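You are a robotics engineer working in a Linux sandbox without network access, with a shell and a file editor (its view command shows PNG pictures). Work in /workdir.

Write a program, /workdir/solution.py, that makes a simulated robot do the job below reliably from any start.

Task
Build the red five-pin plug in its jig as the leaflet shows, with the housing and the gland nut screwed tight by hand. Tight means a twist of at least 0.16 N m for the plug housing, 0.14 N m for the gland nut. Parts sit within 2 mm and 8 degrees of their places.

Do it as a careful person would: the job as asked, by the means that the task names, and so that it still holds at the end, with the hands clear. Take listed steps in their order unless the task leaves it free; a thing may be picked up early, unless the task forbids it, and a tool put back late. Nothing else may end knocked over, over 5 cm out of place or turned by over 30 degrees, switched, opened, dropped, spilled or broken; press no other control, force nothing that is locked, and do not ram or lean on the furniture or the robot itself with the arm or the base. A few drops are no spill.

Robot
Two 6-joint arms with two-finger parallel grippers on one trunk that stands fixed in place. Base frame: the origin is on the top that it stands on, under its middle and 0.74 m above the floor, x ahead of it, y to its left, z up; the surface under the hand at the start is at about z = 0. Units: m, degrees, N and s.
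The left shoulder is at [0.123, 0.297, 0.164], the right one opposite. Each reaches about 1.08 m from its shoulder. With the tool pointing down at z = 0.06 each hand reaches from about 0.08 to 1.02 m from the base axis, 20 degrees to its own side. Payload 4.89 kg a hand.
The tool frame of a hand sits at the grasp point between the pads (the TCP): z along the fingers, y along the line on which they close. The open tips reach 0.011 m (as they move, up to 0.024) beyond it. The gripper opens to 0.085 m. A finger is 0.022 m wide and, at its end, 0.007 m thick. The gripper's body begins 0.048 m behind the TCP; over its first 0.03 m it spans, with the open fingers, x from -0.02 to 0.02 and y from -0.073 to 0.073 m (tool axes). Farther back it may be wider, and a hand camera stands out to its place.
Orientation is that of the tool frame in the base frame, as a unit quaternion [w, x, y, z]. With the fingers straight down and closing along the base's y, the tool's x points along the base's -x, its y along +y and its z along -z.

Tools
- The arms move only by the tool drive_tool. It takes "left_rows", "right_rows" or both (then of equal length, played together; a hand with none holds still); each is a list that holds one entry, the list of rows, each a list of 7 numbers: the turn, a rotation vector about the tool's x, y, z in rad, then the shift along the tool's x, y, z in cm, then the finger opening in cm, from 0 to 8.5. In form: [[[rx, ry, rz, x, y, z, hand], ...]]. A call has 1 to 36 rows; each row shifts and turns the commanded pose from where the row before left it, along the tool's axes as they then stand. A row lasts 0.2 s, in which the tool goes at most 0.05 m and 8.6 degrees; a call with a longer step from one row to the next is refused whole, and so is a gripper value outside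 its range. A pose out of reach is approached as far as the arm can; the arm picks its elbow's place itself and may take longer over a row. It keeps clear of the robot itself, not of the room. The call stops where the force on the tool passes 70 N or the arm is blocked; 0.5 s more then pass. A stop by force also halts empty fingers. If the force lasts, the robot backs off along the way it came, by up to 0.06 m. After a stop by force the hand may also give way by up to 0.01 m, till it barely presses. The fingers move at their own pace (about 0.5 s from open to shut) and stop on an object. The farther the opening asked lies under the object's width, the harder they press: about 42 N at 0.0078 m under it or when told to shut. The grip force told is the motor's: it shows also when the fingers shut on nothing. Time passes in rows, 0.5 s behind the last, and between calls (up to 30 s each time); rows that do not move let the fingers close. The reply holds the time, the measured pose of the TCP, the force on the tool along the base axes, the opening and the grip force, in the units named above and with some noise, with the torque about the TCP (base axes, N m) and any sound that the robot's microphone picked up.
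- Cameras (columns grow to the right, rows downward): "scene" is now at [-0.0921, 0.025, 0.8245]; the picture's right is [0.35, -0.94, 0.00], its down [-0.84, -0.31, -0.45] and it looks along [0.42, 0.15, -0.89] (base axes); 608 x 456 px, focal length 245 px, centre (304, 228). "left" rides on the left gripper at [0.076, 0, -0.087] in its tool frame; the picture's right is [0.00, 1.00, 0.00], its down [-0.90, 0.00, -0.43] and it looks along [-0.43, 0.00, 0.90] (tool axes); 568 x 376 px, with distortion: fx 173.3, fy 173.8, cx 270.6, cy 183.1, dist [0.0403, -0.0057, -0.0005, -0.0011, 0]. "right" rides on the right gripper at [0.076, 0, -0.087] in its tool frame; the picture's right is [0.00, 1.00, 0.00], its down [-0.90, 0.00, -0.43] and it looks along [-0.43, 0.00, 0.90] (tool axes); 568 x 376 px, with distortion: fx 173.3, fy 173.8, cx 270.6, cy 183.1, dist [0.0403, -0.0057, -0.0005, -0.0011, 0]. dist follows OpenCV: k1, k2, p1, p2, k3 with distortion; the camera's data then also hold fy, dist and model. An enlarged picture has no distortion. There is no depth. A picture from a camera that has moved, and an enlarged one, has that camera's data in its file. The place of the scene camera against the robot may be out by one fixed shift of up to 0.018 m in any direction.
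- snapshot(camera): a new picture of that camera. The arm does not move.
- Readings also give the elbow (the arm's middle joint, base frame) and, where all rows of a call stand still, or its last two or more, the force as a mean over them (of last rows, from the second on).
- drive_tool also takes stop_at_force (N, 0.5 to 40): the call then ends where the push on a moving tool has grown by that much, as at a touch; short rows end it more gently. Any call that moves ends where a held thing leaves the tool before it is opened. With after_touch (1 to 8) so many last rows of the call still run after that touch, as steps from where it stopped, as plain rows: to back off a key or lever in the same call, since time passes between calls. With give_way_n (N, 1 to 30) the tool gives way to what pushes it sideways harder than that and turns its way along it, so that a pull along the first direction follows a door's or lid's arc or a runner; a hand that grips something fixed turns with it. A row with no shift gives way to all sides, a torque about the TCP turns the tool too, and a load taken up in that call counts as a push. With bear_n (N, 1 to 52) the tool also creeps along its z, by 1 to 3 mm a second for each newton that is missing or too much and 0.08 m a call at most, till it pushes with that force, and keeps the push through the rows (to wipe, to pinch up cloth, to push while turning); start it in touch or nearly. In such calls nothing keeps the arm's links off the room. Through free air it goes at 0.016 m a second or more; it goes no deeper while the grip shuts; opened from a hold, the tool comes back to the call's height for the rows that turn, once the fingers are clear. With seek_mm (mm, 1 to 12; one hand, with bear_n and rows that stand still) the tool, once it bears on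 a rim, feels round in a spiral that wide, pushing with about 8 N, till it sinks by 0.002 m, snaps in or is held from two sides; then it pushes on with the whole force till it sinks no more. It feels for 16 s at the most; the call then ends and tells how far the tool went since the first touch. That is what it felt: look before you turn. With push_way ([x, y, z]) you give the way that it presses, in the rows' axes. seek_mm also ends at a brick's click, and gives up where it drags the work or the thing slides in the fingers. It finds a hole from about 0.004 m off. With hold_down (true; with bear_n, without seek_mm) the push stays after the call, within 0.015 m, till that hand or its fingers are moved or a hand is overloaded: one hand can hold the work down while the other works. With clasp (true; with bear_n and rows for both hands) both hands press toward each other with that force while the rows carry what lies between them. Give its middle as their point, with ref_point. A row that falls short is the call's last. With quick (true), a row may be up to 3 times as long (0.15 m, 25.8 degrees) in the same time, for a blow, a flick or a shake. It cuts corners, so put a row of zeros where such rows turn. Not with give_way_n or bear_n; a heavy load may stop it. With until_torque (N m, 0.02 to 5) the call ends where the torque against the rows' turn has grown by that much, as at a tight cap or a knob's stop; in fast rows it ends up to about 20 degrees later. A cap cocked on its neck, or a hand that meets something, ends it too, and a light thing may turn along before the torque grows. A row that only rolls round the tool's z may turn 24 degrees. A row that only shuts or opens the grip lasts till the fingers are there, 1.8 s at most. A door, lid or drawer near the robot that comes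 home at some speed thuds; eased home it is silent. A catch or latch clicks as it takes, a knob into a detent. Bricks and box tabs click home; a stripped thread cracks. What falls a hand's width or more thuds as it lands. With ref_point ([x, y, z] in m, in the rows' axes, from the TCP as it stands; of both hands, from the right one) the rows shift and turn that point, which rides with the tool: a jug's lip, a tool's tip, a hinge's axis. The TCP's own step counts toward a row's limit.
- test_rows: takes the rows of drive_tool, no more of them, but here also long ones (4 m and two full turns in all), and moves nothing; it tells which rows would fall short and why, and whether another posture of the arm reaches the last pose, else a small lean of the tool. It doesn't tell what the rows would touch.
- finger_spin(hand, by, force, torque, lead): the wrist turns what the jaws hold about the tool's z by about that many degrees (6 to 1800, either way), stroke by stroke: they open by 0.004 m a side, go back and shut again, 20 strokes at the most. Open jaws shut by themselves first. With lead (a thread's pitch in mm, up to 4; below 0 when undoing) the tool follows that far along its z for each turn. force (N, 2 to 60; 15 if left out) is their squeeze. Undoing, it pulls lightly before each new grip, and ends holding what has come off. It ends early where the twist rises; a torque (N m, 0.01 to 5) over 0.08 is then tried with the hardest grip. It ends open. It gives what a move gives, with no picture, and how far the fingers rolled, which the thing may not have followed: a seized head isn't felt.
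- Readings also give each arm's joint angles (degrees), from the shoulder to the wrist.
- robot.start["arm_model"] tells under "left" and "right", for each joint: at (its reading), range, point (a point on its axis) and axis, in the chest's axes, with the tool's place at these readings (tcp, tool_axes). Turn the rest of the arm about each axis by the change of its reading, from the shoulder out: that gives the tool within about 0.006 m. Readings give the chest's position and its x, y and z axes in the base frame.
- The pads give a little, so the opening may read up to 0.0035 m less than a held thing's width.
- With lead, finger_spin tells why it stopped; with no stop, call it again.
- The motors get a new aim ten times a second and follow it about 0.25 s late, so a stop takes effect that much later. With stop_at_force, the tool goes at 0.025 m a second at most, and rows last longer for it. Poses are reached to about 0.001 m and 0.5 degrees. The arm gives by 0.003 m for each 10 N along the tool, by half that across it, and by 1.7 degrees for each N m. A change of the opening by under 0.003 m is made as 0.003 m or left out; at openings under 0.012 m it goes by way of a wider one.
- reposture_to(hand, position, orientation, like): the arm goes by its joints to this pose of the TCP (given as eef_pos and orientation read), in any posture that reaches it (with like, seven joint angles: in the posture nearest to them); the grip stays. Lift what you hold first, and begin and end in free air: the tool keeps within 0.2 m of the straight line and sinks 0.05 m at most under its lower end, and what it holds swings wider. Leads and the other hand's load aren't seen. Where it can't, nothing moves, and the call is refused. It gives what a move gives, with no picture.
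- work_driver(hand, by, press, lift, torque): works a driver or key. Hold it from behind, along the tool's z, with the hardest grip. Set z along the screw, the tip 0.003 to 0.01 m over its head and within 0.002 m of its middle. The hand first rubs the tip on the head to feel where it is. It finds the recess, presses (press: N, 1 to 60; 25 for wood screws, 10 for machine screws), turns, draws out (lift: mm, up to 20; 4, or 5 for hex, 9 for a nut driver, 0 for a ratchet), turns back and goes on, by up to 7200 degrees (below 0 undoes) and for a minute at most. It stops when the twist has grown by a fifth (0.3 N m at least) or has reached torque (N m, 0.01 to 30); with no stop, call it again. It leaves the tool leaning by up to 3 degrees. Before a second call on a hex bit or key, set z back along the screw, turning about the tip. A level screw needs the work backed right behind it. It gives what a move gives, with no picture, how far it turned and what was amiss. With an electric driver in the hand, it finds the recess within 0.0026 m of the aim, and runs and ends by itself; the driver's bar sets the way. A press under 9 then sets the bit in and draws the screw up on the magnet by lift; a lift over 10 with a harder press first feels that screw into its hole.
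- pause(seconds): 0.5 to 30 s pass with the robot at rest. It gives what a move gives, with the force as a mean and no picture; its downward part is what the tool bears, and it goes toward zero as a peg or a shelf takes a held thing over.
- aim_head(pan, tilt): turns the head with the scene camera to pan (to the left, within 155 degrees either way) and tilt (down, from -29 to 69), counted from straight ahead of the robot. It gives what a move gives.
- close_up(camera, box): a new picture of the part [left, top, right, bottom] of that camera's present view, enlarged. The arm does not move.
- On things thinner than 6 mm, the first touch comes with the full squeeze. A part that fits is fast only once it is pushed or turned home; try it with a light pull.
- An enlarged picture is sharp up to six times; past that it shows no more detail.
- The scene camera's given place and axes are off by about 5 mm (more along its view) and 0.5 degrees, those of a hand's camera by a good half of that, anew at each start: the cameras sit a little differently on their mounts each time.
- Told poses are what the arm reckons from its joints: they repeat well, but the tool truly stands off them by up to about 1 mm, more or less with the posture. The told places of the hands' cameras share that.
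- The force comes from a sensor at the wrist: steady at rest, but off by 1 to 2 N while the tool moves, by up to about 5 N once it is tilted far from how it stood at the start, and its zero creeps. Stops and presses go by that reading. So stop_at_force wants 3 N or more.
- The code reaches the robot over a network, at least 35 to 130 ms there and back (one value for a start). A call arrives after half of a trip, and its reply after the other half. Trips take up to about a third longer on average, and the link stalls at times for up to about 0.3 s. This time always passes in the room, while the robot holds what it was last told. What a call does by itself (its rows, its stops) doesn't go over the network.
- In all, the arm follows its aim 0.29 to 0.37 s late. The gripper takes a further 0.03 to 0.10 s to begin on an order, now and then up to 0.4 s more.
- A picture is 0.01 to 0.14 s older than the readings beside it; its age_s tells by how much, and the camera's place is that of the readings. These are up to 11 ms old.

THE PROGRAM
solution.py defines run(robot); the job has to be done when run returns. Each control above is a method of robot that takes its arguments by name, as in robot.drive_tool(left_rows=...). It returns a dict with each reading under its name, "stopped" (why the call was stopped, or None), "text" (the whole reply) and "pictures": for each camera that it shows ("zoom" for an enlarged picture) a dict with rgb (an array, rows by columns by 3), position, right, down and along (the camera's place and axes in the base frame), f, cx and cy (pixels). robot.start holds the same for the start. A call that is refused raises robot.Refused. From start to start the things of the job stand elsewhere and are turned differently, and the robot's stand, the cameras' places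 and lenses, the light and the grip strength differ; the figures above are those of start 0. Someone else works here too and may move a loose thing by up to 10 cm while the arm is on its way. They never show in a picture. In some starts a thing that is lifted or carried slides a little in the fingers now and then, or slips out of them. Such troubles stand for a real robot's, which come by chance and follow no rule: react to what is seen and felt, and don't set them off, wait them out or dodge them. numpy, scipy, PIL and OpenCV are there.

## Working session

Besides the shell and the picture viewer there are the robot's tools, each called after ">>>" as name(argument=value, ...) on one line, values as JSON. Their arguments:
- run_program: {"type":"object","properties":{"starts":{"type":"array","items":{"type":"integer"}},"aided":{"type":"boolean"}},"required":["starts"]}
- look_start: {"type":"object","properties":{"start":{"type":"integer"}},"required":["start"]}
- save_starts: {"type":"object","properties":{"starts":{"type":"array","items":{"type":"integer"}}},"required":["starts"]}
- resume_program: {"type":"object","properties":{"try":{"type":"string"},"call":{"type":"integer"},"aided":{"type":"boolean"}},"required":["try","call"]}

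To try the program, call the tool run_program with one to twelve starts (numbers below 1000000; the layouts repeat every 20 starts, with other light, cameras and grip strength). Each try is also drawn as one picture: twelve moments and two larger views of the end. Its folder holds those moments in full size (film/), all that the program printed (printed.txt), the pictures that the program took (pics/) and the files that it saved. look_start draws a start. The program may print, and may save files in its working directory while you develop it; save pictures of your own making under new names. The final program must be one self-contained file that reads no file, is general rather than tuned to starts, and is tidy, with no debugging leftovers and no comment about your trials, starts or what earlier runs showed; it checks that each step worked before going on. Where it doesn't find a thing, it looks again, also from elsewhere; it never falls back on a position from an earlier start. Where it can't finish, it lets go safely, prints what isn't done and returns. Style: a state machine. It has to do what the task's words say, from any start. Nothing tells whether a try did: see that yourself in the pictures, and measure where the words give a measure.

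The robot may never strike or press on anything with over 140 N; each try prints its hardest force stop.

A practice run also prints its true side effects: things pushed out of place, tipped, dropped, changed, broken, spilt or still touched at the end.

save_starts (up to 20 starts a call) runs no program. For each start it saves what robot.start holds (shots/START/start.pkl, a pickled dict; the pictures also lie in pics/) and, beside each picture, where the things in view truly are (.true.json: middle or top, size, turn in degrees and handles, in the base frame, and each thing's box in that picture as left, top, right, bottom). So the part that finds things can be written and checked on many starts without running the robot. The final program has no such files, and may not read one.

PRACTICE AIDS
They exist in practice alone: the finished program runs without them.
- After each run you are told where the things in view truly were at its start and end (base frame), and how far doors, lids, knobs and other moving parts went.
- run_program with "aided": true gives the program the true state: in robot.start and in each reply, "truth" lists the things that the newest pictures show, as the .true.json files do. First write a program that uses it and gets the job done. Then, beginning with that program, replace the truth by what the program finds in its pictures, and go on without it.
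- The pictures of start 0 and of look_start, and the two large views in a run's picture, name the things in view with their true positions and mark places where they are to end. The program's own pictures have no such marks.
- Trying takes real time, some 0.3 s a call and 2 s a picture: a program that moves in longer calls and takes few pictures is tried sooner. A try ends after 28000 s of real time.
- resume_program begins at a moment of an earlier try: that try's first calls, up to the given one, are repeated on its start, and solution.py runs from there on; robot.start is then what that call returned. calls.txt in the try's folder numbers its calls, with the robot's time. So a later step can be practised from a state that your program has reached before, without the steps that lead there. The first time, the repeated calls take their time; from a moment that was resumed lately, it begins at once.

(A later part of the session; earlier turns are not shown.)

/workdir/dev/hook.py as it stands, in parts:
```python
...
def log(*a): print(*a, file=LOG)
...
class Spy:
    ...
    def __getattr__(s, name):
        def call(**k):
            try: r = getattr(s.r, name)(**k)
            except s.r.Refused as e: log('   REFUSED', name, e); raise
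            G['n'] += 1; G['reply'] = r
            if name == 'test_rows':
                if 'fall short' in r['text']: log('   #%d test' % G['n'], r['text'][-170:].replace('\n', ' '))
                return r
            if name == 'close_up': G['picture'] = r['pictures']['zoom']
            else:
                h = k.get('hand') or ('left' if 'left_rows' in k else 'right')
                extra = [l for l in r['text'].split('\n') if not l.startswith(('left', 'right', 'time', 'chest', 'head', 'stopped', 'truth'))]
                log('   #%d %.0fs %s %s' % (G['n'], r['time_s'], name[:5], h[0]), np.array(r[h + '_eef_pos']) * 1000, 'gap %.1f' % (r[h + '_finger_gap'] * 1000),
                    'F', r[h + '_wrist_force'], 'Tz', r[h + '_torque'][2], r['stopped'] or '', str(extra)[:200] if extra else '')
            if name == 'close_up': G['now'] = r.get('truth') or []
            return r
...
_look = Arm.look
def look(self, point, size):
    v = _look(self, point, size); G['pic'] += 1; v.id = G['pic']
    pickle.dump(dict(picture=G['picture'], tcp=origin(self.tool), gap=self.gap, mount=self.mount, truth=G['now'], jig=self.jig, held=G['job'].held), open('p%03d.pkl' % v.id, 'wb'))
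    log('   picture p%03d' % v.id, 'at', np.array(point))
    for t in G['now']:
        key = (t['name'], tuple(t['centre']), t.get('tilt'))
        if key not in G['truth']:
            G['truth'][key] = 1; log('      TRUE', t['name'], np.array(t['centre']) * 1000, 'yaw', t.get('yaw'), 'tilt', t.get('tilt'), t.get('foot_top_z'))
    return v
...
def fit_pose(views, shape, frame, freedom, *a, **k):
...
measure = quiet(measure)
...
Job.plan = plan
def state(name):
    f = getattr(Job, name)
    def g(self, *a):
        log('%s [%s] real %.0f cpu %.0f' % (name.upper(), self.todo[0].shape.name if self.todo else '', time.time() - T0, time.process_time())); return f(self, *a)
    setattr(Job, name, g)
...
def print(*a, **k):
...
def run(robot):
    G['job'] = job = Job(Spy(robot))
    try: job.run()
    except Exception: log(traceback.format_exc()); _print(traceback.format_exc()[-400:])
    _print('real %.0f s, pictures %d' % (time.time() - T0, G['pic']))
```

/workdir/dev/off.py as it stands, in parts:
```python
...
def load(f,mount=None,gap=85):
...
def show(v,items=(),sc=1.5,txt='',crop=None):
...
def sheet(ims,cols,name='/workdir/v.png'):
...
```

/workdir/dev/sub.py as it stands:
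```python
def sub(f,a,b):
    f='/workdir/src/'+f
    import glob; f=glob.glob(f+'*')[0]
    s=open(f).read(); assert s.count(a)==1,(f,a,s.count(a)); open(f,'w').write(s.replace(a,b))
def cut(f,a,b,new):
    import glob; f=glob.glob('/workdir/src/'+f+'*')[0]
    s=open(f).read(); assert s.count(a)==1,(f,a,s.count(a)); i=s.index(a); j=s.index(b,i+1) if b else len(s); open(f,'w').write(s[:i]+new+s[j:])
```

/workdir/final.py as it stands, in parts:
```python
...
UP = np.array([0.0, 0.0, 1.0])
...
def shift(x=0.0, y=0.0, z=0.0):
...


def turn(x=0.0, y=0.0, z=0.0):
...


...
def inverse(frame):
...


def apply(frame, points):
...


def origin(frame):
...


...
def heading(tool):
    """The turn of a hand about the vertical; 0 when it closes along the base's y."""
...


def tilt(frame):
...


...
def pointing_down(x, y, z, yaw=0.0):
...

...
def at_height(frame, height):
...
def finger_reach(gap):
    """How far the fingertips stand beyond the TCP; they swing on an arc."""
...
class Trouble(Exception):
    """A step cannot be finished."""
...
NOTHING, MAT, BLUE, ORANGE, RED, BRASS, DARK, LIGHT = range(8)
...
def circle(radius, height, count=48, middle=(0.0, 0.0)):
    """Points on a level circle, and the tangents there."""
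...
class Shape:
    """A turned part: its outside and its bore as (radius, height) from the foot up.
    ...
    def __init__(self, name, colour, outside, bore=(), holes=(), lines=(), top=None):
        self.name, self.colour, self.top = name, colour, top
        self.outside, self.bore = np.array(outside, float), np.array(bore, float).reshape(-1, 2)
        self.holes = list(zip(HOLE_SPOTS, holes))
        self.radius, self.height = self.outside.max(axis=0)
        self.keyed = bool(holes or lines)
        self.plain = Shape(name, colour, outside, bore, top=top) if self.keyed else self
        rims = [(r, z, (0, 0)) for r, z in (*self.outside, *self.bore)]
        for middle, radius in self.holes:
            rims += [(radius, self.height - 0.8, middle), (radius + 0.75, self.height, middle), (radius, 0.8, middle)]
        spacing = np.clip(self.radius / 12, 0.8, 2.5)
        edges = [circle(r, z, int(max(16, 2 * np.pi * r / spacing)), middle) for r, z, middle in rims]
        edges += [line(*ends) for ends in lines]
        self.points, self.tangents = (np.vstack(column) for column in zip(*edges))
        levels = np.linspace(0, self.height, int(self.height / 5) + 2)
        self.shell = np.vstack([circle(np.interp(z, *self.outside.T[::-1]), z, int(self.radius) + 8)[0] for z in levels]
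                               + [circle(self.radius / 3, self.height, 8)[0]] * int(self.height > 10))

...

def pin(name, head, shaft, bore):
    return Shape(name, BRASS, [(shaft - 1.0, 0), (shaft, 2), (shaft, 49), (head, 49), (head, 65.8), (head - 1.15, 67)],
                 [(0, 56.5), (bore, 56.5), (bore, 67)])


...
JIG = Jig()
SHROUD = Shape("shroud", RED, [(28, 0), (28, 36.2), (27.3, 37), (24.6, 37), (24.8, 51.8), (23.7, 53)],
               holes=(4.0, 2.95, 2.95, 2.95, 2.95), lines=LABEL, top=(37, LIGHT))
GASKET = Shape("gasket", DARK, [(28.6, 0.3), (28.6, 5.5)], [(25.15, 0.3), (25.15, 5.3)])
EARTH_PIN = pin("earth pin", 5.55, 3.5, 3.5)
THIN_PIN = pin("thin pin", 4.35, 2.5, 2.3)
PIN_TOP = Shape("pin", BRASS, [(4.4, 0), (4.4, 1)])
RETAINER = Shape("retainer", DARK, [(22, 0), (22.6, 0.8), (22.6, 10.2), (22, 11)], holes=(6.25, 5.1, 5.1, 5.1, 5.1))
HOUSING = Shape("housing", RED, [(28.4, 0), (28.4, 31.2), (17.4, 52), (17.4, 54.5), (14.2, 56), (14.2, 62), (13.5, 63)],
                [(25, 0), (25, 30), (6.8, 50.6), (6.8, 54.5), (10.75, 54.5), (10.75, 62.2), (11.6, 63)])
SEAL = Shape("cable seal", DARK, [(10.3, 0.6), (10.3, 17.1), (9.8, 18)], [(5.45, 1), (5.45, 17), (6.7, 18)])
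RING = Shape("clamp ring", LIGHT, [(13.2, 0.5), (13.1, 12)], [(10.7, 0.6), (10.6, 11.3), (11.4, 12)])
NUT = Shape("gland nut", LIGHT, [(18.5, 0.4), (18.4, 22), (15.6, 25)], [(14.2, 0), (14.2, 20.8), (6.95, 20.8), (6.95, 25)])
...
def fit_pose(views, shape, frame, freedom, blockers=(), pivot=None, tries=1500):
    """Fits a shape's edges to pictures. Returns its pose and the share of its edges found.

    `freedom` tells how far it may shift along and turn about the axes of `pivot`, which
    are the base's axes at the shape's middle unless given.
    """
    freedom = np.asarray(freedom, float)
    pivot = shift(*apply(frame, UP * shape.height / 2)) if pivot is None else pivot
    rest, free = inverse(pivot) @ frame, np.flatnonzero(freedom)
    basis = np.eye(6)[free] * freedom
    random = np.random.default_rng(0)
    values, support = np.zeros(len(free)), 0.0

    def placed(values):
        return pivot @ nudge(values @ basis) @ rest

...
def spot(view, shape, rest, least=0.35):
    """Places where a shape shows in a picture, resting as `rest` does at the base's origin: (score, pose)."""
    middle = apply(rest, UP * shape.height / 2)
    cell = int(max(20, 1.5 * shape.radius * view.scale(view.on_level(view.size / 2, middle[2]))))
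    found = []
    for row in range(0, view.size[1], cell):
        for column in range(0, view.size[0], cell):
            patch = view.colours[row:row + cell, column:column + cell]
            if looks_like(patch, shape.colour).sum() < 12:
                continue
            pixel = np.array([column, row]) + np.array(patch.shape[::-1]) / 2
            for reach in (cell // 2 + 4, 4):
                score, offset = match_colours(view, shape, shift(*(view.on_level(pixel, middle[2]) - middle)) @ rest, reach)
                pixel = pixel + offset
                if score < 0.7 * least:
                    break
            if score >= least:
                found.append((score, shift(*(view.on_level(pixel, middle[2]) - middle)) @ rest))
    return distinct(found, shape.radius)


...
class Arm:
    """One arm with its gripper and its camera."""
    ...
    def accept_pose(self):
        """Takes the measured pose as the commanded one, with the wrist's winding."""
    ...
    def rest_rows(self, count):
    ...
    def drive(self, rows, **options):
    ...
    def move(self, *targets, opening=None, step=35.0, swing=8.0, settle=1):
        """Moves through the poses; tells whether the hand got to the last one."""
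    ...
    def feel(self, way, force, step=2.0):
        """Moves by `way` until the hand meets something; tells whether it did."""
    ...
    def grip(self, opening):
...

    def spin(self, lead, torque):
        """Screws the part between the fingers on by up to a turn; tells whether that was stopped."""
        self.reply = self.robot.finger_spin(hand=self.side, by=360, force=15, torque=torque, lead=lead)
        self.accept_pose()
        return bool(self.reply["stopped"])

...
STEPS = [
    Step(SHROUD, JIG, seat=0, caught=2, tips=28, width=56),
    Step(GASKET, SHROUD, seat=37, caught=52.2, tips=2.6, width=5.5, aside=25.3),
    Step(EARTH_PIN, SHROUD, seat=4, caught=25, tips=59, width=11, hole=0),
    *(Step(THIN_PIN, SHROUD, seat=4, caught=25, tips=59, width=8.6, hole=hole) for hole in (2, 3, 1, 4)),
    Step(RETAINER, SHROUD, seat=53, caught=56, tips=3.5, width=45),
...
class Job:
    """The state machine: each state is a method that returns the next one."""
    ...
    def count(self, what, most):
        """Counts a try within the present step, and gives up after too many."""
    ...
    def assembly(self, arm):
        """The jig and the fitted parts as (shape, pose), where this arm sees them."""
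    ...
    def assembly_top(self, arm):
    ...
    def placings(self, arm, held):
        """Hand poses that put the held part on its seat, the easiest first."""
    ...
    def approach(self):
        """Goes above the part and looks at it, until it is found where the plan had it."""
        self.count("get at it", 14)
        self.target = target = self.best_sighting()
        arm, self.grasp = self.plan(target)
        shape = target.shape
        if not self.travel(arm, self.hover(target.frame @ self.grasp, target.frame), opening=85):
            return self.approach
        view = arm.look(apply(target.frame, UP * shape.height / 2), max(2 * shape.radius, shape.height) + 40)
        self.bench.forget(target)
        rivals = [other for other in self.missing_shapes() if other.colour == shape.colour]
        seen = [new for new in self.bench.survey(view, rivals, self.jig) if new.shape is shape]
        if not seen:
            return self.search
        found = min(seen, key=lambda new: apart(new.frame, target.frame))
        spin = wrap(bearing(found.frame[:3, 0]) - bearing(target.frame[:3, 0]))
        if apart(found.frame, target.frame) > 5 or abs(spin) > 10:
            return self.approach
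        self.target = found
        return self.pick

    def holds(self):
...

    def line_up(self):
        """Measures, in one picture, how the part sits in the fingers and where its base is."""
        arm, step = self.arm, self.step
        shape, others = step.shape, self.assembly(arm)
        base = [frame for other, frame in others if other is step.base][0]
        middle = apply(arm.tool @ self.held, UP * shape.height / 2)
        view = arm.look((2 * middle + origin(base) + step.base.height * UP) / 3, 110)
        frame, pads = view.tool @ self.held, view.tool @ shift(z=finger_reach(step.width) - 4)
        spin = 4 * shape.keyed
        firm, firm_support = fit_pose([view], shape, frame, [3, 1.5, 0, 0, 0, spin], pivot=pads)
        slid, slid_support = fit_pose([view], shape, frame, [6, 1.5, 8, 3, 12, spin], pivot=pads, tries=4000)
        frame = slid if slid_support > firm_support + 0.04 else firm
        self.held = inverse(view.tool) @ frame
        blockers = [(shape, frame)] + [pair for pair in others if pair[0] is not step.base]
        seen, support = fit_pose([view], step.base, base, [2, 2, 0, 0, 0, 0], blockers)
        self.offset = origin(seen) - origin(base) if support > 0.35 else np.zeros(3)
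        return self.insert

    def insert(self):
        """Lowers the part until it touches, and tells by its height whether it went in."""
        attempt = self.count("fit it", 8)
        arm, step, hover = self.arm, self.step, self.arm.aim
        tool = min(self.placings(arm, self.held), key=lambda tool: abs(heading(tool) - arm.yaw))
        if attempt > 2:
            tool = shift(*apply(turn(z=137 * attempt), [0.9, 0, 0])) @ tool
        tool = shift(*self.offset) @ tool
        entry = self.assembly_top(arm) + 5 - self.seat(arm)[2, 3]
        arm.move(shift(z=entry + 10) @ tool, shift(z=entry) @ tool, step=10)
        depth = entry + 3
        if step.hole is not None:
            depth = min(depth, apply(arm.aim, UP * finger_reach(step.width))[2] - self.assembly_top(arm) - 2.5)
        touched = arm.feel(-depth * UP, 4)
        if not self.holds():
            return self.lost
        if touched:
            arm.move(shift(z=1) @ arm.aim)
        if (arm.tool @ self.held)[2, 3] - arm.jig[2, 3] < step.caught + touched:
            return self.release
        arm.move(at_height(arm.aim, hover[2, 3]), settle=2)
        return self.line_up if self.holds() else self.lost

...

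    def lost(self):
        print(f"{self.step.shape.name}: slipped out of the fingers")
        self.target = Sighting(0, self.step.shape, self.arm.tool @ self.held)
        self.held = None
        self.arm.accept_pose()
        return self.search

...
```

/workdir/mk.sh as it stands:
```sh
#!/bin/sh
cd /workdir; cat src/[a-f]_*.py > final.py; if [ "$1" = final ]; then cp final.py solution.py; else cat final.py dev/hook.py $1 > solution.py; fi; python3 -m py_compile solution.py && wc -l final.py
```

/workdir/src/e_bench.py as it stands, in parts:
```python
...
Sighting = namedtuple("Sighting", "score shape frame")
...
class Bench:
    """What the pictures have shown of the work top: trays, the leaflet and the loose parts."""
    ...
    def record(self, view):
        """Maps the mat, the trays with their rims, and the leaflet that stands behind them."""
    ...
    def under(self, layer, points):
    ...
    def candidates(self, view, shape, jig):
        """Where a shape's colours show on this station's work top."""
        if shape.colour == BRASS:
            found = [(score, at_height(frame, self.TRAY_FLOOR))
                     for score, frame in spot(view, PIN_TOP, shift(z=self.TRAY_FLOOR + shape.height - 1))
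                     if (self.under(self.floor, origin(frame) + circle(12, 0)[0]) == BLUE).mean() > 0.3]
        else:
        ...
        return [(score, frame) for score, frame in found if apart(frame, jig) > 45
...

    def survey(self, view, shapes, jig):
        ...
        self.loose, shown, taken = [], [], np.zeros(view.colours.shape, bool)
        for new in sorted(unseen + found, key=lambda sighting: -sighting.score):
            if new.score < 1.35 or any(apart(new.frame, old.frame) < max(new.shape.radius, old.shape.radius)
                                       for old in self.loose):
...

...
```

```bash
cd /workdir; grep -v TRUE runs/018_start2/log.txt | cut -c1-150 | awk 'NR>135 && NR<368' | grep -v "^   #" | cut -c1-135| head -150; ls -l --time-style=full-iso runs/014_*/truth.pkl runs/014_*/v000.pkl | awk '{print $7,$9}' | sort | head -30
```

```text
   picture p026 at [ 410.2 -170.3    0. ]
      seen clamp ring 2.49 [ 352.6 -294.8    4. ] yaw 0.0 tilt 0.0
      seen cable seal 2.05 [ 354.5 -242.8    4. ] yaw 0.0 tilt 0.0
      seen retainer 1.74 [ 356.6 -177.4    4. ] yaw 177.9 tilt 0.0
   picture p027 at [ 210.2 -170.3    0. ]
      seen clamp ring 2.48 [ 352.8 -294.3    4. ] yaw 0.0 tilt 0.0
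      seen cable seal 2.07 [ 354.6 -242.3    4. ] yaw 0.0 tilt 0.0
      seen earth pin 2.03 [ 201.1 -144.4    4. ] yaw 0.0 tilt 0.0
      seen thin pin 1.99 [ 195.1 -116.1    4. ] yaw 0.0 tilt 0.0
      seen thin pin 1.96 [ 206.3 -175.     4. ] yaw 0.0 tilt 0.0
      seen thin pin 1.95 [ 212.7 -203.9    4. ] yaw 0.0 tilt 0.0
      seen retainer 1.95 [ 356.8 -177.4    4. ] yaw 177.9 tilt 0.0
      seen thin pin 1.93 [188.2 -87.3   4. ] yaw 0.0 tilt 0.0
      seen earth pin 1.39 [ 335.2 -277.8    4. ] yaw 0.0 tilt 0.0
APPROACH [earth pin] real 328 cpu 46
      plan right heading -45 lean 0
   picture p028 at [ 201.1 -144.4   37.5]
      seen thin pin 2.32 [189.2 -86.1   4. ] yaw 0.0 tilt 0.0
      seen thin pin 2.06 [ 195.6 -115.4    4. ] yaw 0.0 tilt 0.0
      seen thin pin 1.93 [ 208.4 -174.     4. ] yaw 0.0 tilt 0.0
      seen earth pin 1.68 [ 202.  -144.8    4. ] yaw 0.0 tilt 0.0
PICK [earth pin] real 340 cpu 47
CARRY [earth pin] real 349 cpu 47
LINE_UP [earth pin] real 356 cpu 47
   picture p029 at [291.    0.3 100.6]
      fit earth pin [3, 1.5, 0, 0, 0, 0] moved [-0.8  0.1  0. ] -> [285.7   0.5  85. ] yaw 45.3 tilt 0.1 support 0.70
      fit earth pin [6, 1.5, 8, 3, 12, 0] moved [-0.7  0.4 -0.1] -> [285.7   0.8  84.9] yaw 45.3 tilt 0.5 support 0.77
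      fit shroud [2, 2, 0, 0, 0, 0] moved [-0.2 -0.   0. ] -> [299.8   0.2  11.9] yaw -179.5 tilt 0.0 support 0.62
INSERT [earth pin] real 358 cpu 49
RELEASE [earth pin] real 384 cpu 49
INSPECT [earth pin] real 388 cpu 49
   picture p030 at [286.8   0.1  62.8]
      fit earth pin [1.5, 1.5, 0, 0, 0, 0] moved [-0.1 -0.3  0. ] -> [286.6  -0.2  15.9] yaw -179.5 tilt 0.0 support 0.85
>> earth pin: fitted
SEARCH [thin pin] real 391 cpu 49
APPROACH [thin pin] real 391 cpu 49
      plan right heading 0 lean 0
   picture p031 at [189.2 -86.1  37.5]
      seen thin pin 2.08 [189.2 -86.    4. ] yaw 0.0 tilt 0.0
      seen thin pin 2.01 [ 195.6 -115.3    4. ] yaw 0.0 tilt 0.0
PICK [thin pin] real 396 cpu 49
CARRY [thin pin] real 406 cpu 49
LINE_UP [thin pin] real 414 cpu 50
   picture p032 at [306.8  -5.2 112.9]
      fit thin pin [3, 1.5, 0, 0, 0, 0] moved [0.7 0.  0. ] -> [310.9  -7.9 103.4] yaw 0.3 tilt 0.1 support 0.70
      fit thin pin [6, 1.5, 8, 3, 12, 0] moved [0.1 0.2 1. ] -> [310.3  -7.7 104.4] yaw 0.3 tilt 0.3 support 0.75
      fit shroud [2, 2, 0, 0, 0, 0] moved [-0.7 -0.3  0. ] -> [299.3  -0.1  11.9] yaw -179.5 tilt 0.0 support 0.52
INSERT [thin pin] real 416 cpu 50
RELEASE [thin pin] real 436 cpu 50
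INSPECT [thin pin] real 440 cpu 50
   picture p033 at [310.8  -7.5  62.8]
      fit thin pin [1.5, 1.5, 0, 0, 0, 0] moved [ 0.  -0.2  0. ] -> [310.8  -7.6  15.9] yaw -179.5 tilt 0.0 support 0.81
>> thin pin: fitted
SEARCH [thin pin] real 443 cpu 50
APPROACH [thin pin] real 443 cpu 50
      plan right heading 0 lean 0
   picture p034 at [ 195.6 -115.3   37.5]
      seen thin pin 2.09 [ 195.8 -115.4    4. ] yaw 0.0 tilt 0.0
      seen thin pin 2.02 [ 208.6 -174.     4. ] yaw 0.0 tilt 0.0
PICK [thin pin] real 447 cpu 51
CARRY [thin pin] real 453 cpu 51
LINE_UP [thin pin] real 458 cpu 51
   picture p035 at [306.7   5.5 112.9]
      fit thin pin [3, 1.5, 0, 0, 0, 0] moved [0.3 0.1 0. ] -> [310.3   8.2 103.3] yaw 0.3 tilt 0.0 support 0.61
      fit thin pin [6, 1.5, 8, 3, 12, 0] moved [-0.   0.8  0.2] -> [310.    8.9 103.6] yaw 0.3 tilt 0.7 support 0.75
      fit shroud [2, 2, 0, 0, 0, 0] moved [-0.5 -0.2  0. ] -> [299.5  -0.   11.9] yaw -179.5 tilt 0.0 support 0.52
INSERT [thin pin] real 459 cpu 52
RELEASE [thin pin] real 472 cpu 52
INSPECT [thin pin] real 475 cpu 52
   picture p036 at [310.7   8.1  62.8]
      fit thin pin [1.5, 1.5, 0, 0, 0, 0] moved [-0.2  0.3  0. ] -> [310.5   8.4  15.9] yaw -179.5 tilt 0.0 support 0.82
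>> thin pin: fitted
SEARCH [thin pin] real 477 cpu 52
APPROACH [thin pin] real 477 cpu 52
      plan right heading 0 lean 0
   picture p037 at [ 208.6 -174.    37.5]
      seen thin pin 2.08 [ 208.3 -174.1    4. ] yaw 0.0 tilt 0.0
      seen thin pin 2.04 [ 214.7 -203.5    4. ] yaw 0.0 tilt 0.0
PICK [thin pin] real 482 cpu 53
CARRY [thin pin] real 487 cpu 53
LINE_UP [thin pin] real 493 cpu 53
   picture p038 at [296.9  -8.6 112.9]
      fit thin pin [3, 1.5, 0, 0, 0, 0] moved [-1.1 -0.1 -0. ] -> [294.4 -13.1 103.3] yaw 0.3 tilt 0.0 support 0.60
      fit thin pin [6, 1.5, 8, 3, 12, 0] moved [-0.9 -0.7 -0.9] -> [294.5 -13.7 102.4] yaw 0.3 tilt 0.8 support 0.78
      fit shroud [2, 2, 0, 0, 0, 0] moved [-0.5 -0.1  0. ] -> [299.5   0.1  11.9] yaw -179.5 tilt 0.0 support 0.56
INSERT [thin pin] real 496 cpu 54
RELEASE [thin pin] real 512 cpu 54
INSPECT [thin pin] real 514 cpu 54
   picture p039 at [296.  -12.4  62.8]
      fit thin pin [1.5, 1.5, 0, 0, 0, 0] moved [ 0.2 -0.4  0. ] -> [296.2 -12.8  15.9] yaw -179.5 tilt 0.0 support 0.83
>> thin pin: fitted
SEARCH [thin pin] real 517 cpu 54
APPROACH [thin pin] real 517 cpu 54
      plan right heading 0 lean 0
   picture p040 at [ 214.7 -203.5   37.5]
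      seen thin pin 2.11 [ 214.9 -203.4    4. ] yaw 0.0 tilt 0.0
PICK [thin pin] real 521 cpu 55
CARRY [thin pin] real 528 cpu 55
LINE_UP [thin pin] real 536 cpu 55
   picture p041 at [296.7   8.5 112.8]
      fit thin pin [3, 1.5, 0, 0, 0, 0] moved [-0.3  0.1 -0. ] -> [294.8  12.7 103.2] yaw 0.3 tilt 0.1 support 0.68
      fit thin pin [6, 1.5, 8, 3, 12, 0] moved [-0.4  0.4  0.2] -> [294.7  13.  103.4] yaw 0.3 tilt 0.4 support 0.76
      fit shroud [2, 2, 0, 0, 0, 0] moved [-0.6 -0.5  0. ] -> [299.5  -0.3  11.9] yaw -179.5 tilt 0.0 support 0.53
INSERT [thin pin] real 538 cpu 56
RELEASE [thin pin] real 560 cpu 56
INSPECT [thin pin] real 565 cpu 56
   picture p042 at [295.8  12.8  62.8]
      fit thin pin [1.5, 1.5, 0, 0, 0, 0] moved [ 0.2 -0.1  0. ] -> [296.   12.6  15.9] yaw -179.5 tilt 0.0 support 0.82
>> thin pin: fitted
SEARCH [retainer] real 567 cpu 56
APPROACH [retainer] real 567 cpu 56
      plan right heading 0 lean 0
   picture p043 at [ 356.8 -177.4    9.5]
      seen cable seal 2.13 [ 355.8 -242.4    4. ] yaw 0.0 tilt 0.0
      seen retainer 1.83 [ 358.  -177.2    4. ] yaw 178.1 tilt 0.0
PICK [retainer] real 574 cpu 57
CARRY [retainer] real 587 cpu 57
LINE_UP [retainer] real 594 cpu 57
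   picture p044 at [299.7   0.   94. ]
      fit retainer [3, 1.5, 0, 0, 0, 4] moved [ 1.5  0.  -0. ] -> [301.1  -0.1 103.1] yaw -178.7 tilt 0.1 support 0.52
      fit retainer [6, 1.5, 8, 3, 12, 4] moved [-0.3 -0.   2.1] -> [299.3  -0.1 105.2] yaw -179.1 tilt 1.7 support 0.71
      fit shroud [2, 2, 0, 0, 0, 0] moved [-0.3 -0.3  0. ] -> [299.7  -0.1  11.9] yaw -179.5 tilt 0.0 support 0.61
INSERT [retainer] real 597 cpu 58
LINE_UP [retainer] real 610 cpu 58
   picture p045 at [299.8  -0.6  95.4]
      fit retainer [3, 1.5, 0, 0, 0, 4] moved [-0. -0. -0.] -> [299.6  -1.  105.1] yaw -179.1 tilt 0.2 support 0.72
      fit retainer [6, 1.5, 8, 3, 12, 4] moved [ 0.  0. -0.] -> [299.7  -1.  105.1] yaw -179.0 tilt 0.0 support 0.72
      fit shroud [2, 2, 0, 0, 0, 0] moved [-1.1 -0.3  0. ] -> [298.9  -0.1  11.9] yaw -179.5 tilt 0.0 support 0.57
INSERT [retainer] real 613 cpu 60
LINE_UP [retainer] real 630 cpu 60
   picture p046 at [299.1  -0.1  95.6]
      fit retainer [3, 1.5, 0, 0, 0, 4] moved [1.8 0.1 0. ] -> [300.4  -0.1 105.5] yaw 178.8 tilt 0.1 support 0.39
      fit retainer [6, 1.5, 8, 3, 12, 4] moved [-1.1 -0.   2.7] -> [297.6  -0.2 108.1] yaw -179.2 tilt 0.2 support 0.70
      fit shroud [2, 2, 0, 0, 0, 0] moved [-0.1 -0.2  0. ] -> [299.9  -0.   11.9] yaw -179.5 tilt 0.0 support 0.60
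INSERT [retainer] real 632 cpu 61
LINE_UP [retainer] real 648 cpu 61
   picture p047 at [300.2   0.3  97.5]
      fit retainer [3, 1.5, 0, 0, 0, 4] moved [ 0. -0.  0.] -> [300.3   0.3 108.2] yaw -179.3 tilt 0.2 support 0.70
      fit retainer [6, 1.5, 8, 3, 12, 4] moved [-0.  -0.   0.1] -> [300.3   0.3 108.3] yaw -179.3 tilt 0.3 support 0.70
      fit shroud [2, 2, 0, 0, 0, 0] moved [-0.2 -0.1  0. ] -> [299.8   0.1  11.9] yaw -179.5 tilt 0.0 support 0.58
INSERT [retainer] real 650 cpu 62
LINE_UP [retainer] real 663 cpu 62
   picture p048 at [299.   -0.1  97.3]
      fit retainer [3, 1.5, 0, 0, 0, 4] moved [-0.  0. -0.] -> [298.5  -0.2 107.9] yaw -179.3 tilt 0.2 support 0.70
      fit retainer [6, 1.5, 8, 3, 12, 4] moved [-0.1  0.   0.1] -> [298.4  -0.2 108. ] yaw -179.2 tilt 0.4 support 0.70
      fit shroud [2, 2, 0, 0, 0, 0] moved [-1.2  0.   0. ] -> [298.8   0.2  11.9] yaw -179.5 tilt 0.0 support 0.54
INSERT [retainer] real 666 cpu 64
RELEASE [retainer] real 688 cpu 64
INSPECT [retainer] real 694 cpu 64
   picture p049 at [300.    0.2  72.6]
09:52:29.236957535 runs/014_start13/v000.pkl
09:52:29.504957535 runs/014_start5/v000.pkl
09:52:30.292957535 runs/014_start1/v000.pkl
09:52:33.580957535 runs/014_start15/v000.pkl
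09:52:55.256519811 runs/014_start5/truth.pkl
09:52:55.789481118 runs/014_start1/truth.pkl
09:52:56.534675112 runs/014_start13/truth.pkl
09:53:01.084957535 runs/014_start11/v000.pkl
09:53:01.286641449 runs/014_start15/truth.pkl
09:53:03.430749926 runs/014_start4/v000.pkl
09:53:03.682899080 runs/014_start3/v000.pkl
09:53:04.020765583 runs/014_start9/v000.pkl
09:53:28.183074973 runs/014_start11/truth.pkl
09:53:31.339619265 runs/014_start0/v000.pkl
09:53:31.729084697 runs/014_start4/truth.pkl
09:53:32.044010765 runs/014_start17/v000.pkl
09:53:32.770722167 runs/014_start3/truth.pkl
09:53:32.796933715 runs/014_start9/truth.pkl
09:53:33.360956975 runs/014_start18/v000.pkl
09:53:33.477670752 runs/014_start16/v000.pkl
09:53:56.508492302 runs/014_start0/truth.pkl
09:53:57.781979534 runs/014_start18/truth.pkl
09:53:58.115846536 runs/014_start17/truth.pkl
09:53:59.951475297 runs/014_start16/truth.pkl
```

```bash
cd /workdir; sed -n '/^PICK \[retainer/,/^SEARCH \[housing/p' runs/018_start2/log.txt | cut -c1-150 | grep -v "fit \|picture"; sed -n '/^INSERT \[earth/,/^INSPECT \[earth/p' runs/018_start2/log.txt | cut -c1-150
cat > dev/ov.py <<'E'
exec(open('/workdir/dev/off.py').read())
run=glob.glob('/workdir/runs/'+sys.argv[1]+'*')[0]; cols=int(sys.argv[2]); sc=float(sys.argv[3]); ims=[]
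for n in sys.argv[4:]:
    v=load(run+'/p%03d.pkl'%int(n)); ims.append(show(v,[],sc,n))
sheet(ims,cols)
E
python3 dev/ov.py 018 3 .8 44 45 46 29 38 22 28 31 51
```

```text
PICK [retainer] real 574 cpu 57
   #183 314s drive r [ 357.5 -177.3  100.3] gap 58.7 F [0.0, 0.2, -0.1] Tz -0.01  
   #184 318s drive r [ 357.8 -177.3   30.3] gap 58.7 F [0.5, 0.9, 0.6] Tz 0.0  
   #185 320s drive r [ 357.7 -177.3   30.3] gap 45.1 F [-0.4, 0.8, 0.2] Tz 0.01  
CARRY [retainer] real 587 cpu 57
   #187 323s drive r [299.6  -0.1 128.6] gap 45.1 F [0.4, 0.8, 0.0] Tz -0.01  
LINE_UP [retainer] real 594 cpu 57
      TRUE pin retainer [299.   0. 111.] yaw -89.0 tilt 2 [0.104, 0.118]
INSERT [retainer] real 597 cpu 58
   #189 326s drive r [298.5  -0.2 111.9] gap 45.1 F [0.0, 0.4, 0.0] Tz 0.01  
   #190 328s drive r [299.3  -0.1 104.5] gap 45.1 F [-0.1, 0.8, 0.6] Tz 0.0 stopped in row 6 (right hand): the force on the tool changed by as much as
   #191 329s drive r [299.3  -0.9 105.4] gap 45.1 F [0.2, 1.0, 0.3] Tz 0.0  
   #192 330s drive r [299.3  -1.  128.5] gap 45.1 F [0.5, 0.6, -0.5] Tz -0.01  
LINE_UP [retainer] real 610 cpu 58
      TRUE pin retainer [299.  -1. 111.] yaw -89.0 tilt 0 [0.105, 0.117]
      TRUE thin pin [310.  -8.  50.] yaw -78.0 tilt 0 [0.016, 0.083]
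      TRUE thin pin [310.   7.  50.] yaw -79.0 tilt 0 [0.016, 0.083]
      TRUE thin pin [295.  12.  50.] yaw -77.0 tilt 0 [0.016, 0.083]
INSERT [retainer] real 613 cpu 60
   #194 333s drive r [298.   -0.2 111.5] gap 45.1 F [0.7, 0.8, 1.0] Tz 0.02  
   #195 335s drive r [298.2  -0.4 103.7] gap 44.9 F [1.1, 0.5, -0.2] Tz 0.0 stopped in row 6 (right hand): the force on the tool changed by as much as
   #196 336s drive r [298.2  -0.3 104.9] gap 44.9 F [1.4, 0.7, 0.0] Tz -0.01  
   #197 337s drive r [298.3  -0.3 128.9] gap 44.9 F [0.3, 0.3, -0.9] Tz 0.01  
LINE_UP [retainer] real 630 cpu 60
      TRUE pin retainer [297.   0. 113.] yaw -89.0 tilt 0 [0.107, 0.12]
INSERT [retainer] real 632 cpu 61
   #199 341s drive r [301.1   0.4 108.7] gap 44.9 F [0.3, 0.0, -0.1] Tz 0.01  
   #200 342s drive r [301.1   0.1 101.6] gap 44.9 F [0.8, 1.2, -0.2] Tz 0.0 stopped in row 6 (right hand): the force on the tool changed by as much as
   #201 343s drive r [301.1   0.4 102.6] gap 44.9 F [0.8, 1.2, -0.1] Tz -0.02  
   #202 345s drive r [301.    0.3 129. ] gap 44.9 F [0.8, 0.3, -0.2] Tz -0.01  
LINE_UP [retainer] real 648 cpu 61
      TRUE pin retainer [300.   0. 114.] yaw -89.0 tilt 0 [0.108, 0.12]
      TRUE thick earth pin [286.   0.  50.] yaw -33.0 tilt 0 [0.016, 0.083]
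INSERT [retainer] real 650 cpu 62
   #204 347s drive r [298.9  -0.4 109. ] gap 44.9 F [0.0, 0.2, -0.4] Tz 0.0  
   #205 349s drive r [299.5  -0.3 102. ] gap 44.9 F [1.9, 0.1, -0.7] Tz 0.0 stopped in row 6 (right hand): the force on the tool changed by as much as
   #206 350s drive r [299.5  -0.5 103.1] gap 44.9 F [1.0, 0.5, -0.3] Tz 0.0  
   #207 352s drive r [299.2  -0.3 128.7] gap 44.9 F [0.5, 0.2, -0.6] Tz -0.01  
LINE_UP [retainer] real 663 cpu 62
      TRUE pin retainer [298.  -1. 113.] yaw -89.0 tilt 0 [0.107, 0.12]
INSERT [retainer] real 666 cpu 64
   #209 354s drive r [300.3  -0.7 109.4] gap 44.9 F [1.3, 1.1, 1.4] Tz 0.0  
   #210 358s drive r [300.4  -0.3  87. ] gap 44.9 F [0.3, 0.1, 1.2] Tz -0.01 stopped in row 13 (right hand): the force on the tool changed by as much 
   #211 359s drive r [299.7  -0.5  88.1] gap 44.9 F [1.7, 0.8, 0.3] Tz -0.01  
RELEASE [retainer] real 688 cpu 64
   #212 360s drive r [299.7  -0.5  88.1] gap 58.3 F [0.5, 0.5, 0.4] Tz -0.01  
   #213 361s drive r [299.4  -0.6 121. ] gap 58.3 F [0.6, 0.3, -0.5] Tz 0.01  
INSPECT [retainer] real 694 cpu 64
   #214 362s drive r [299.8  -0.5 128.1] gap 85.1 F [0.3, 0.6, 0.2] Tz -0.01  
      TRUE pin retainer [299.   0.  71.] yaw -89.0 tilt 0 [0.065, 0.077]
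>> retainer: fitted
SEARCH [housing] real 697 cpu 64
INSERT [earth pin] real 358 cpu 49
   #113 195s drive r [286.5  -0.  154.2] gap 11.2 F [0.7, 1.0, 0.2] Tz 0.02  
   #114 202s drive r [286.9  -0.1 100.4] gap 11.2 F [0.5, 0.8, 1.2] Tz 0.01 stopped in row 29 (right hand): the force on the tool changed by as much a
   #115 203s drive r [286.7  -0.2 101.6] gap 11.2 F [0.3, 0.2, 0.4] Tz 0.0  
RELEASE [earth pin] real 384 cpu 49
   #116 204s drive r [286.8  -0.2 101.6] gap 23.5 F [0.2, 0.1, 0.7] Tz 0.0  
   #117 205s drive r [286.8  -0.  128. ] gap 23.5 F [0.7, 0.1, 0.3] Tz 0.0  
INSPECT [earth pin] real 388 cpu 49
```

View /workdir/v.png

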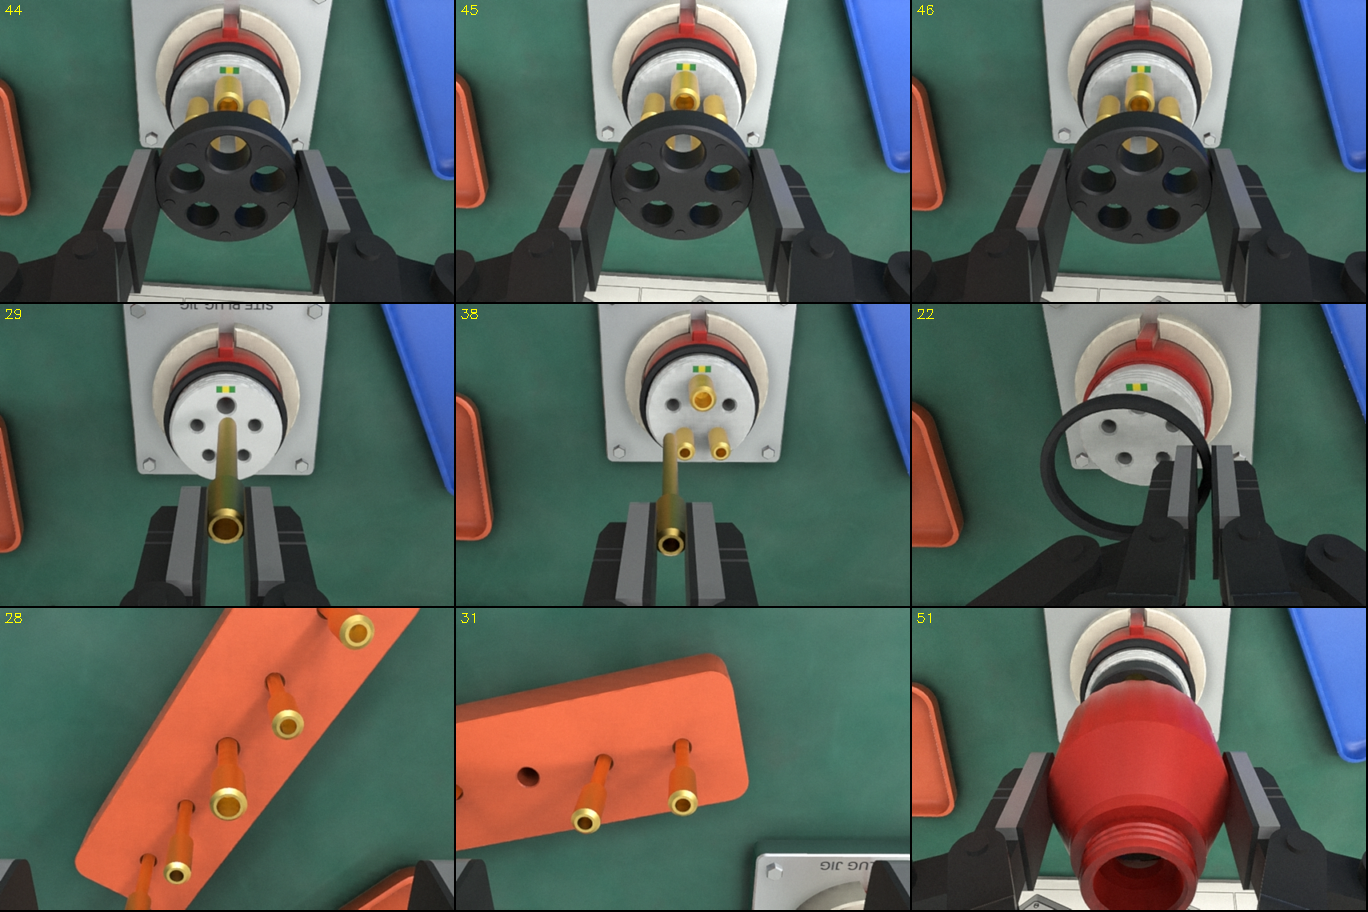

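```bash
cd /workdir; python3 - <<'E'
exec(open('/workdir/dev/sub.py').read())
cut('b','def pin(','LABEL =','''class Pin(Shape):
    """A pin; in its holder only the head shows well, and only the end of that looks like brass."""

    def __init__(self, name, head, shaft, bore):
        top, bore = [(head, 49), (head, 65.8), (head - 1.15, 67)], [(0, 56.5), (bore, 56.5), (bore, 67)]
        super().__init__(name, BRASS, [(shaft - 1.0, 0), (shaft, 2), (shaft, 49), *top], bore)
        self.plain = Shape(name, BRASS, top, bore)
        self.end = Shape(name, BRASS, [(head, 66), (head, 67)])


''')
sub('b','EARTH_PIN = pin(','EARTH_PIN = Pin('); sub('b','THIN_PIN = pin(','THIN_PIN = Pin(')
sub('b','''PIN_TOP = Shape("pin", BRASS, [(4.4, 0), (4.4, 1)])\n''','')
sub('b','''        self.keyed =''','''        self.middle = UP * (self.outside[0, 1] + self.height) / 2
        self.keyed =''')
sub('c','''middle = apply(rest, UP * shape.height / 2)''','''middle = apply(rest, shape.middle)''')
sub('c','''shift(*apply(frame, UP * shape.height / 2))''','''shift(*apply(frame, shape.middle))''')
cut('e','        if shape.colour == BRASS:','        else:','''        if isinstance(shape, Pin):
            found = [(score, frame) for score, frame in spot(view, shape.end, shift(z=self.TRAY_FLOOR))
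                     if (self.under(self.floor, origin(frame) + circle(12, 0)[0]) == BLUE).mean() > 0.3]
''')
cut('d','    def spin(','    def look(','''    def seek(self, reach, force):
        """Feels round with the held part until it sinks in, and pushes it home."""
        self.drive(self.rest_rows(2), bear_n=force, seek_mm=reach, push_way=[*map(float, -self.aim[2, :3])])
        self.accept_pose()

    def spin(self, angle, lead, torque):
        """Screws the part between the fingers; tells whether the twist rose to `torque`."""
        self.reply = self.robot.finger_spin(hand=self.side, by=angle, force=15, torque=torque, lead=lead)
        self.accept_pose()
        return "rose to the torque" in (self.reply["stopped"] or "")

''')
cut('f','    def line_up(','    def lost(','''    def line_up(self):
        """Measures how the part sits in the fingers."""
        arm, step, shape = self.arm, self.step, self.step.shape
        view = arm.look(apply(arm.tool @ self.held, shape.middle), max(2 * shape.radius, 0.8 * shape.height) + 25)
        frame, pads = view.tool @ self.held, view.tool @ shift(z=finger_reach(step.width) - 4)
        fits = [fit_pose([view], shape, frame, freedom + [4 * shape.keyed], pivot=pads, tries=4000)
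                for freedom in ([2, 1, 3, 1.5, 3], [6, 1.5, 9, 3, 14])]
        frame, support = fits[int(fits[1][1] > fits[0][1] + 0.03)]
        self.held = inverse(view.tool) @ frame
        return self.insert

    def foot_height(self):
        return (self.arm.tool @ self.held)[2, 3] - self.arm.jig[2, 3]

    def insert(self):
        """Lowers the part until it touches, and tells by its height whether it went in."""
        attempt = self.count("fit it", 6)
        arm, step, hover = self.arm, self.step, self.arm.aim
        tool = min(self.placings(arm, self.held), key=lambda tool: abs(heading(tool) - arm.yaw))
        if attempt > 2:
            tool = shift(*apply(turn(z=137 * attempt), [0.9, 0, 0])) @ tool
        entry = self.assembly_top(arm) + 4 - self.seat(arm)[2, 3]
        arm.move(shift(z=entry + 8) @ tool, shift(z=entry) @ tool, step=10, settle=0)
        depth = entry + 3
        if step.hole is not None:
            depth = min(depth, apply(arm.aim, UP * finger_reach(step.width))[2] - self.assembly_top(arm) - 2.5)
        touched = arm.feel(-depth * UP, 4, step=2.5)
        if touched and self.holds() and self.foot_height() > step.caught and not step.aside:
            arm.seek(2 if attempt < 3 else 4, 8)
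        if not self.holds():
            return self.lost
        if self.foot_height() < step.caught:
            return self.release
        arm.move(at_height(arm.aim, hover[2, 3]), settle=2)
        return self.line_up if self.holds() else self.lost

    def release(self):
        arm, step = self.arm, self.step
        if step.aside:
            arm.move(shift(z=1) @ arm.aim, settle=0)
        arm.grip(step.width + (9 if step.aside else 13))
        self.held = None
        if step.lead and tilt(arm.aim) > 177:
            return self.screw
        self.withdraw()
        return self.screw if step.lead else self.inspect

    def withdraw(self):
        arm = self.arm
        top = max(self.seat(arm)[2, 3] + self.step.shape.height, self.assembly_top(arm))
        arm.move(at_height(arm.aim, max(arm.aim[2, 3] + 10, top + 45)), settle=0)

    def screw(self):
        """Turns the part home by hand, until the wrist feels that it is tight."""
        self.count("tighten it", 3)
        arm, step = self.arm, self.step
        x, y, z = origin(self.seat(arm))
        tool = pointing_down(x, y, z + 6 + step.tips + finger_reach(step.width), np.clip(arm.yaw, -105, 105))
        arm.move(at_height(tool, max(arm.aim[2, 3], tool[2, 3])), opening=step.width + 13, settle=0)
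        if arm.aim[2, 3] > tool[2, 3] + 3 and arm.feel(origin(tool) - origin(arm.aim), 6, step=4):
            raise Trouble("the fingers do not get round it")
        tight = arm.spin(1500, step.lead, step.twist)
        self.withdraw()
        return self.inspect if tight else self.screw

    def inspect(self):
        """Looks whether the part sits where it belongs."""
        arm, step = self.arm, self.step
        shape, seat = step.shape, self.seat(arm)
        middle = apply(seat, UP * shape.height * 0.7)
        arm.move(pointing_down(*middle[:2], arm.aim[2, 3], np.clip(arm.yaw, -60, 60)), opening=85, settle=2)
        view = arm.look(middle, max(2 * shape.radius, 30) + 30)
        loose, _ = fit_pose([view], shape, seat, [1, 1, 8, 6, 6, 4 * shape.keyed], self.assembly(arm), tries=3000)
        frame, support = fit_pose([view], shape, seat, [1.5, 1.5, 0, 0, 0, 4 * shape.keyed], self.assembly(arm))
        self.fitted.append((shape, inverse(arm.jig) @ frame))
        print(f"{shape.name}: fitted")
        self.todo.pop(0)
        self.target, self.tries = None, {}
        return self.search if self.todo else self.finish

''')
sub('f','view = arm.look(apply(target.frame, UP * shape.height / 2)','view = arm.look(apply(target.frame, shape.plain.middle)')
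sub('f','max(2 * shape.radius, shape.height) + 40)','max(2 * shape.radius, shape.height, 45) + 35)')
E
python3 - <<'E'
s=open('/workdir/dev/hook.py').read()
s=s.replace("time.time() - T0, time.process_time())); return f(self, *a)","time.time() - T0, time.process_time())); snap(self, name); return f(self, *a)")
s=s.replace("def state(name):",'''import io
SH = {v.name: v for v in (JIG, SHROUD, GASKET, EARTH_PIN, THIN_PIN, RETAINER, HOUSING, SEAL, RING, NUT)}
def snap(job, name):
    class P(pickle.Pickler):
        def persistent_id(s, o):
            if isinstance(o, Shape): return ('shape', o.name)
            if isinstance(o, Step): return ('step', [i for i, x in enumerate(STEPS) if x is o][0])
            if isinstance(o, Sighting): return ('sighting', (o.score, o.shape.name, o.frame))
            if isinstance(o, Arm): return ('arm', o.side)
    arms = {a.side: {k: ({x: y for x, y in v.items() if x != 'pictures'} if k == 'reply' else v) for k, v in vars(a).items() if k != 'robot'} for a in job.arms}
    for d in arms.values(): d['lens'] = dict(d['lens'], rgb=np.zeros(d['lens']['rgb'].shape[:2] + (0,)))
    P(open('s%03d.pkl' % G['n'], 'wb')).dump((name, {k: v for k, v in vars(job).items() if k not in ('robot', 'bench')}, {k: v for k, v in vars(job.bench).items() if k != 'cells'}, arms, G['pic']))
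def restore(robot, path):
    arms = {s: Arm.__new__(Arm) for s in ('left', 'right')}; seen = {}
    class U(pickle.Unpickler):
        def persistent_load(s, p):
            k, v = p
            if k == 'sighting': return seen.setdefault(v[2].tobytes(), Sighting(v[0], SH[v[1]], v[2]))
            return SH[v] if k == 'shape' else STEPS[v] if k == 'step' else arms[v]
    name, j, b, a, G['pic'] = U(open(path, 'rb')).load()
    for s in arms: vars(arms[s]).update(a[s], robot=robot)
    job = Job.__new__(Job); vars(job).update(getattr(Job, 'DEFAULTS', {})); vars(job).update(j, robot=robot, bench=Bench()); vars(job.bench).update(b)
    G['n'] = int(path[-7:-4]); return job, name
RESUME = None
def state(name):''')
s=s.replace("""    G['job'] = job = Job(Spy(robot))
""","""    if RESUME:
        job, name = restore(Spy(robot), RESUME[0]); job.raise_hands = getattr(job, RESUME[1] or name)
    else: job = Job(Spy(robot))
    G['job'] = job
""")
s=s.replace("log('%s [%s] real","log('%s [%s] #%d real").replace("if self.todo else '', time.time()","if self.todo else '', G['n'], time.time()")
s=s.replace("r['stopped'] or ''","(r['stopped'] or '').replace('the commanded pose now lies on the row', '').replace('the force on the tool changed by as much as was asked', 'TOUCH')[:150]")
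open('/workdir/dev/hook.py','w').write(s)
E
cat > dev/t10.py <<'E'
exec(open('/workdir/dev/off.py').read())
for n in (9,27,28,31,34):
    v=load('/workdir/runs/018_start2/p%03d.pkl'%n); b=Bench(); b.record(load('/workdir/runs/018_start2/p009.pkl')); print(n)
    for sh in (EARTH_PIN,THIN_PIN):
        t0=time.time()
        for s,fr in b.candidates(v,sh,v.d['jig']):
            f,su=measure(v,sh,fr,3); print('  ',sh.name,origin(f),'%.2f %.2f = %.2f'%(s,su,s+2*su))
        print('   %.1fs'%(time.time()-t0))
E
python3 dev/t10.py
```

```text
9
   earth pin [ 201.44 -144.48    4.  ] 0.91 0.58 = 2.07
   earth pin [ 206.42 -175.9     4.  ] 0.57 0.49 = 1.55
   earth pin [189.49 -87.74   4.  ] 0.56 0.41 = 1.38
   earth pin [ 213.84 -202.75    4.  ] 0.56 0.54 = 1.64
   earth pin [ 193.02 -117.46    4.  ] 0.54 0.49 = 1.53
   earth pin [ 319.   -268.09    4.  ] 0.52 0.38 = 1.27
   earth pin [ 335.42 -277.5     4.  ] 0.52 0.51 = 1.54
   0.6s
   thin pin [ 206.37 -174.66    4.  ] 0.91 0.59 = 2.09
   thin pin [ 202.08 -144.83    4.  ] 0.90 0.60 = 2.11
   thin pin [188.18 -87.46   4.  ] 0.90 0.58 = 2.07
   thin pin [ 193.7 -115.6    4. ] 0.89 0.56 = 2.00
   thin pin [ 213.21 -203.56    4.  ] 0.87 0.58 = 2.03
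   thin pin [ 334.12 -277.28    4.  ] 0.58 0.42 = 1.41
   thin pin [ 317.76 -267.99    4.  ] 0.57 0.38 = 1.32
   0.5s
27
   earth pin [ 201.2  -144.27    4.  ] 0.93 0.59 = 2.10
   earth pin [ 206.33 -176.16    4.  ] 0.59 0.45 = 1.49
   earth pin [189.37 -87.65   4.  ] 0.56 0.38 = 1.33
   earth pin [ 195.38 -117.93    4.  ] 0.56 0.44 = 1.44
   earth pin [ 213.61 -202.68    4.  ] 0.56 0.50 = 1.56
   earth pin [ 335.25 -277.75    4.  ] 0.52 0.49 = 1.50
   earth pin [ 331.7  -282.48    4.  ] 0.51 0.48 = 1.46
   0.6s
   thin pin [ 206.16 -175.06    4.  ] 0.92 0.54 = 1.99
   thin pin [ 194.42 -116.04    4.  ] 0.90 0.56 = 2.02
   thin pin [ 200.22 -143.97    4.  ] 0.90 0.56 = 2.03
   thin pin [187.98 -87.35   4.  ] 0.88 0.58 = 2.04
   thin pin [ 212.81 -203.69    4.  ] 0.86 0.56 = 1.99
   thin pin [ 336.22 -276.33    4.  ] 0.58 0.42 = 1.42
   thin pin [ 316.65 -268.8     4.  ] 0.58 0.38 = 1.33
   0.5s
28
   earth pin [ 202.04 -144.8     4.  ] 0.62 0.74 = 2.10
   earth pin [187.41 -84.97   4.  ] 0.48 0.41 = 1.29
   earth pin [ 206.06 -173.11    4.  ] 0.48 0.29 = 1.05
   earth pin [ 195.21 -114.16    4.  ] 0.44 0.35 = 1.13
   0.5s
   thin pin [ 208.38 -174.02    4.  ] 0.76 0.74 = 2.23
   thin pin [189.24 -86.06   4.  ] 0.74 0.82 = 2.37
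   thin pin [ 195.63 -115.43    4.  ] 0.71 0.78 = 2.27
   0.4s
31
   earth pin [ 194.02 -113.49    4.  ] 0.50 0.26 = 1.03
   earth pin [189.58 -87.21   4.  ] 0.49 0.32 = 1.13
   0.4s
   thin pin [ 195.57 -115.32    4.  ] 0.77 0.77 = 2.30
   thin pin [189.17 -86.     4.  ] 0.75 0.82 = 2.38
   0.4s
34
   earth pin [ 208.44 -172.64    4.  ] 0.53 0.32 = 1.17
   earth pin [ 196.48 -114.25    4.  ] 0.50 0.31 = 1.12
   earth pin [214.41 -67.67   4.  ] 0.45 0.19 = 0.84
   0.4s
   thin pin [ 208.61 -174.      4.  ] 0.81 0.76 = 2.33
   thin pin [ 195.78 -115.34    4.  ] 0.77 0.80 = 2.37
   thin pin [211.1  -68.77   4.  ] 0.47 0.26 = 0.99
   0.4s
```

```bash
cd /workdir; python3 - <<'E'
exec(open('/workdir/dev/sub.py').read())
sub('e','''key=lambda sighting: -sighting.score):
            if new.score < 1.35 or''','''key=lambda sighting: -sighting.score - 0.6 * np.log(sighting.shape.radius)):
            if new.score < 1.5 or''')
E
./mk.sh
```

```text
1186 final.py
```

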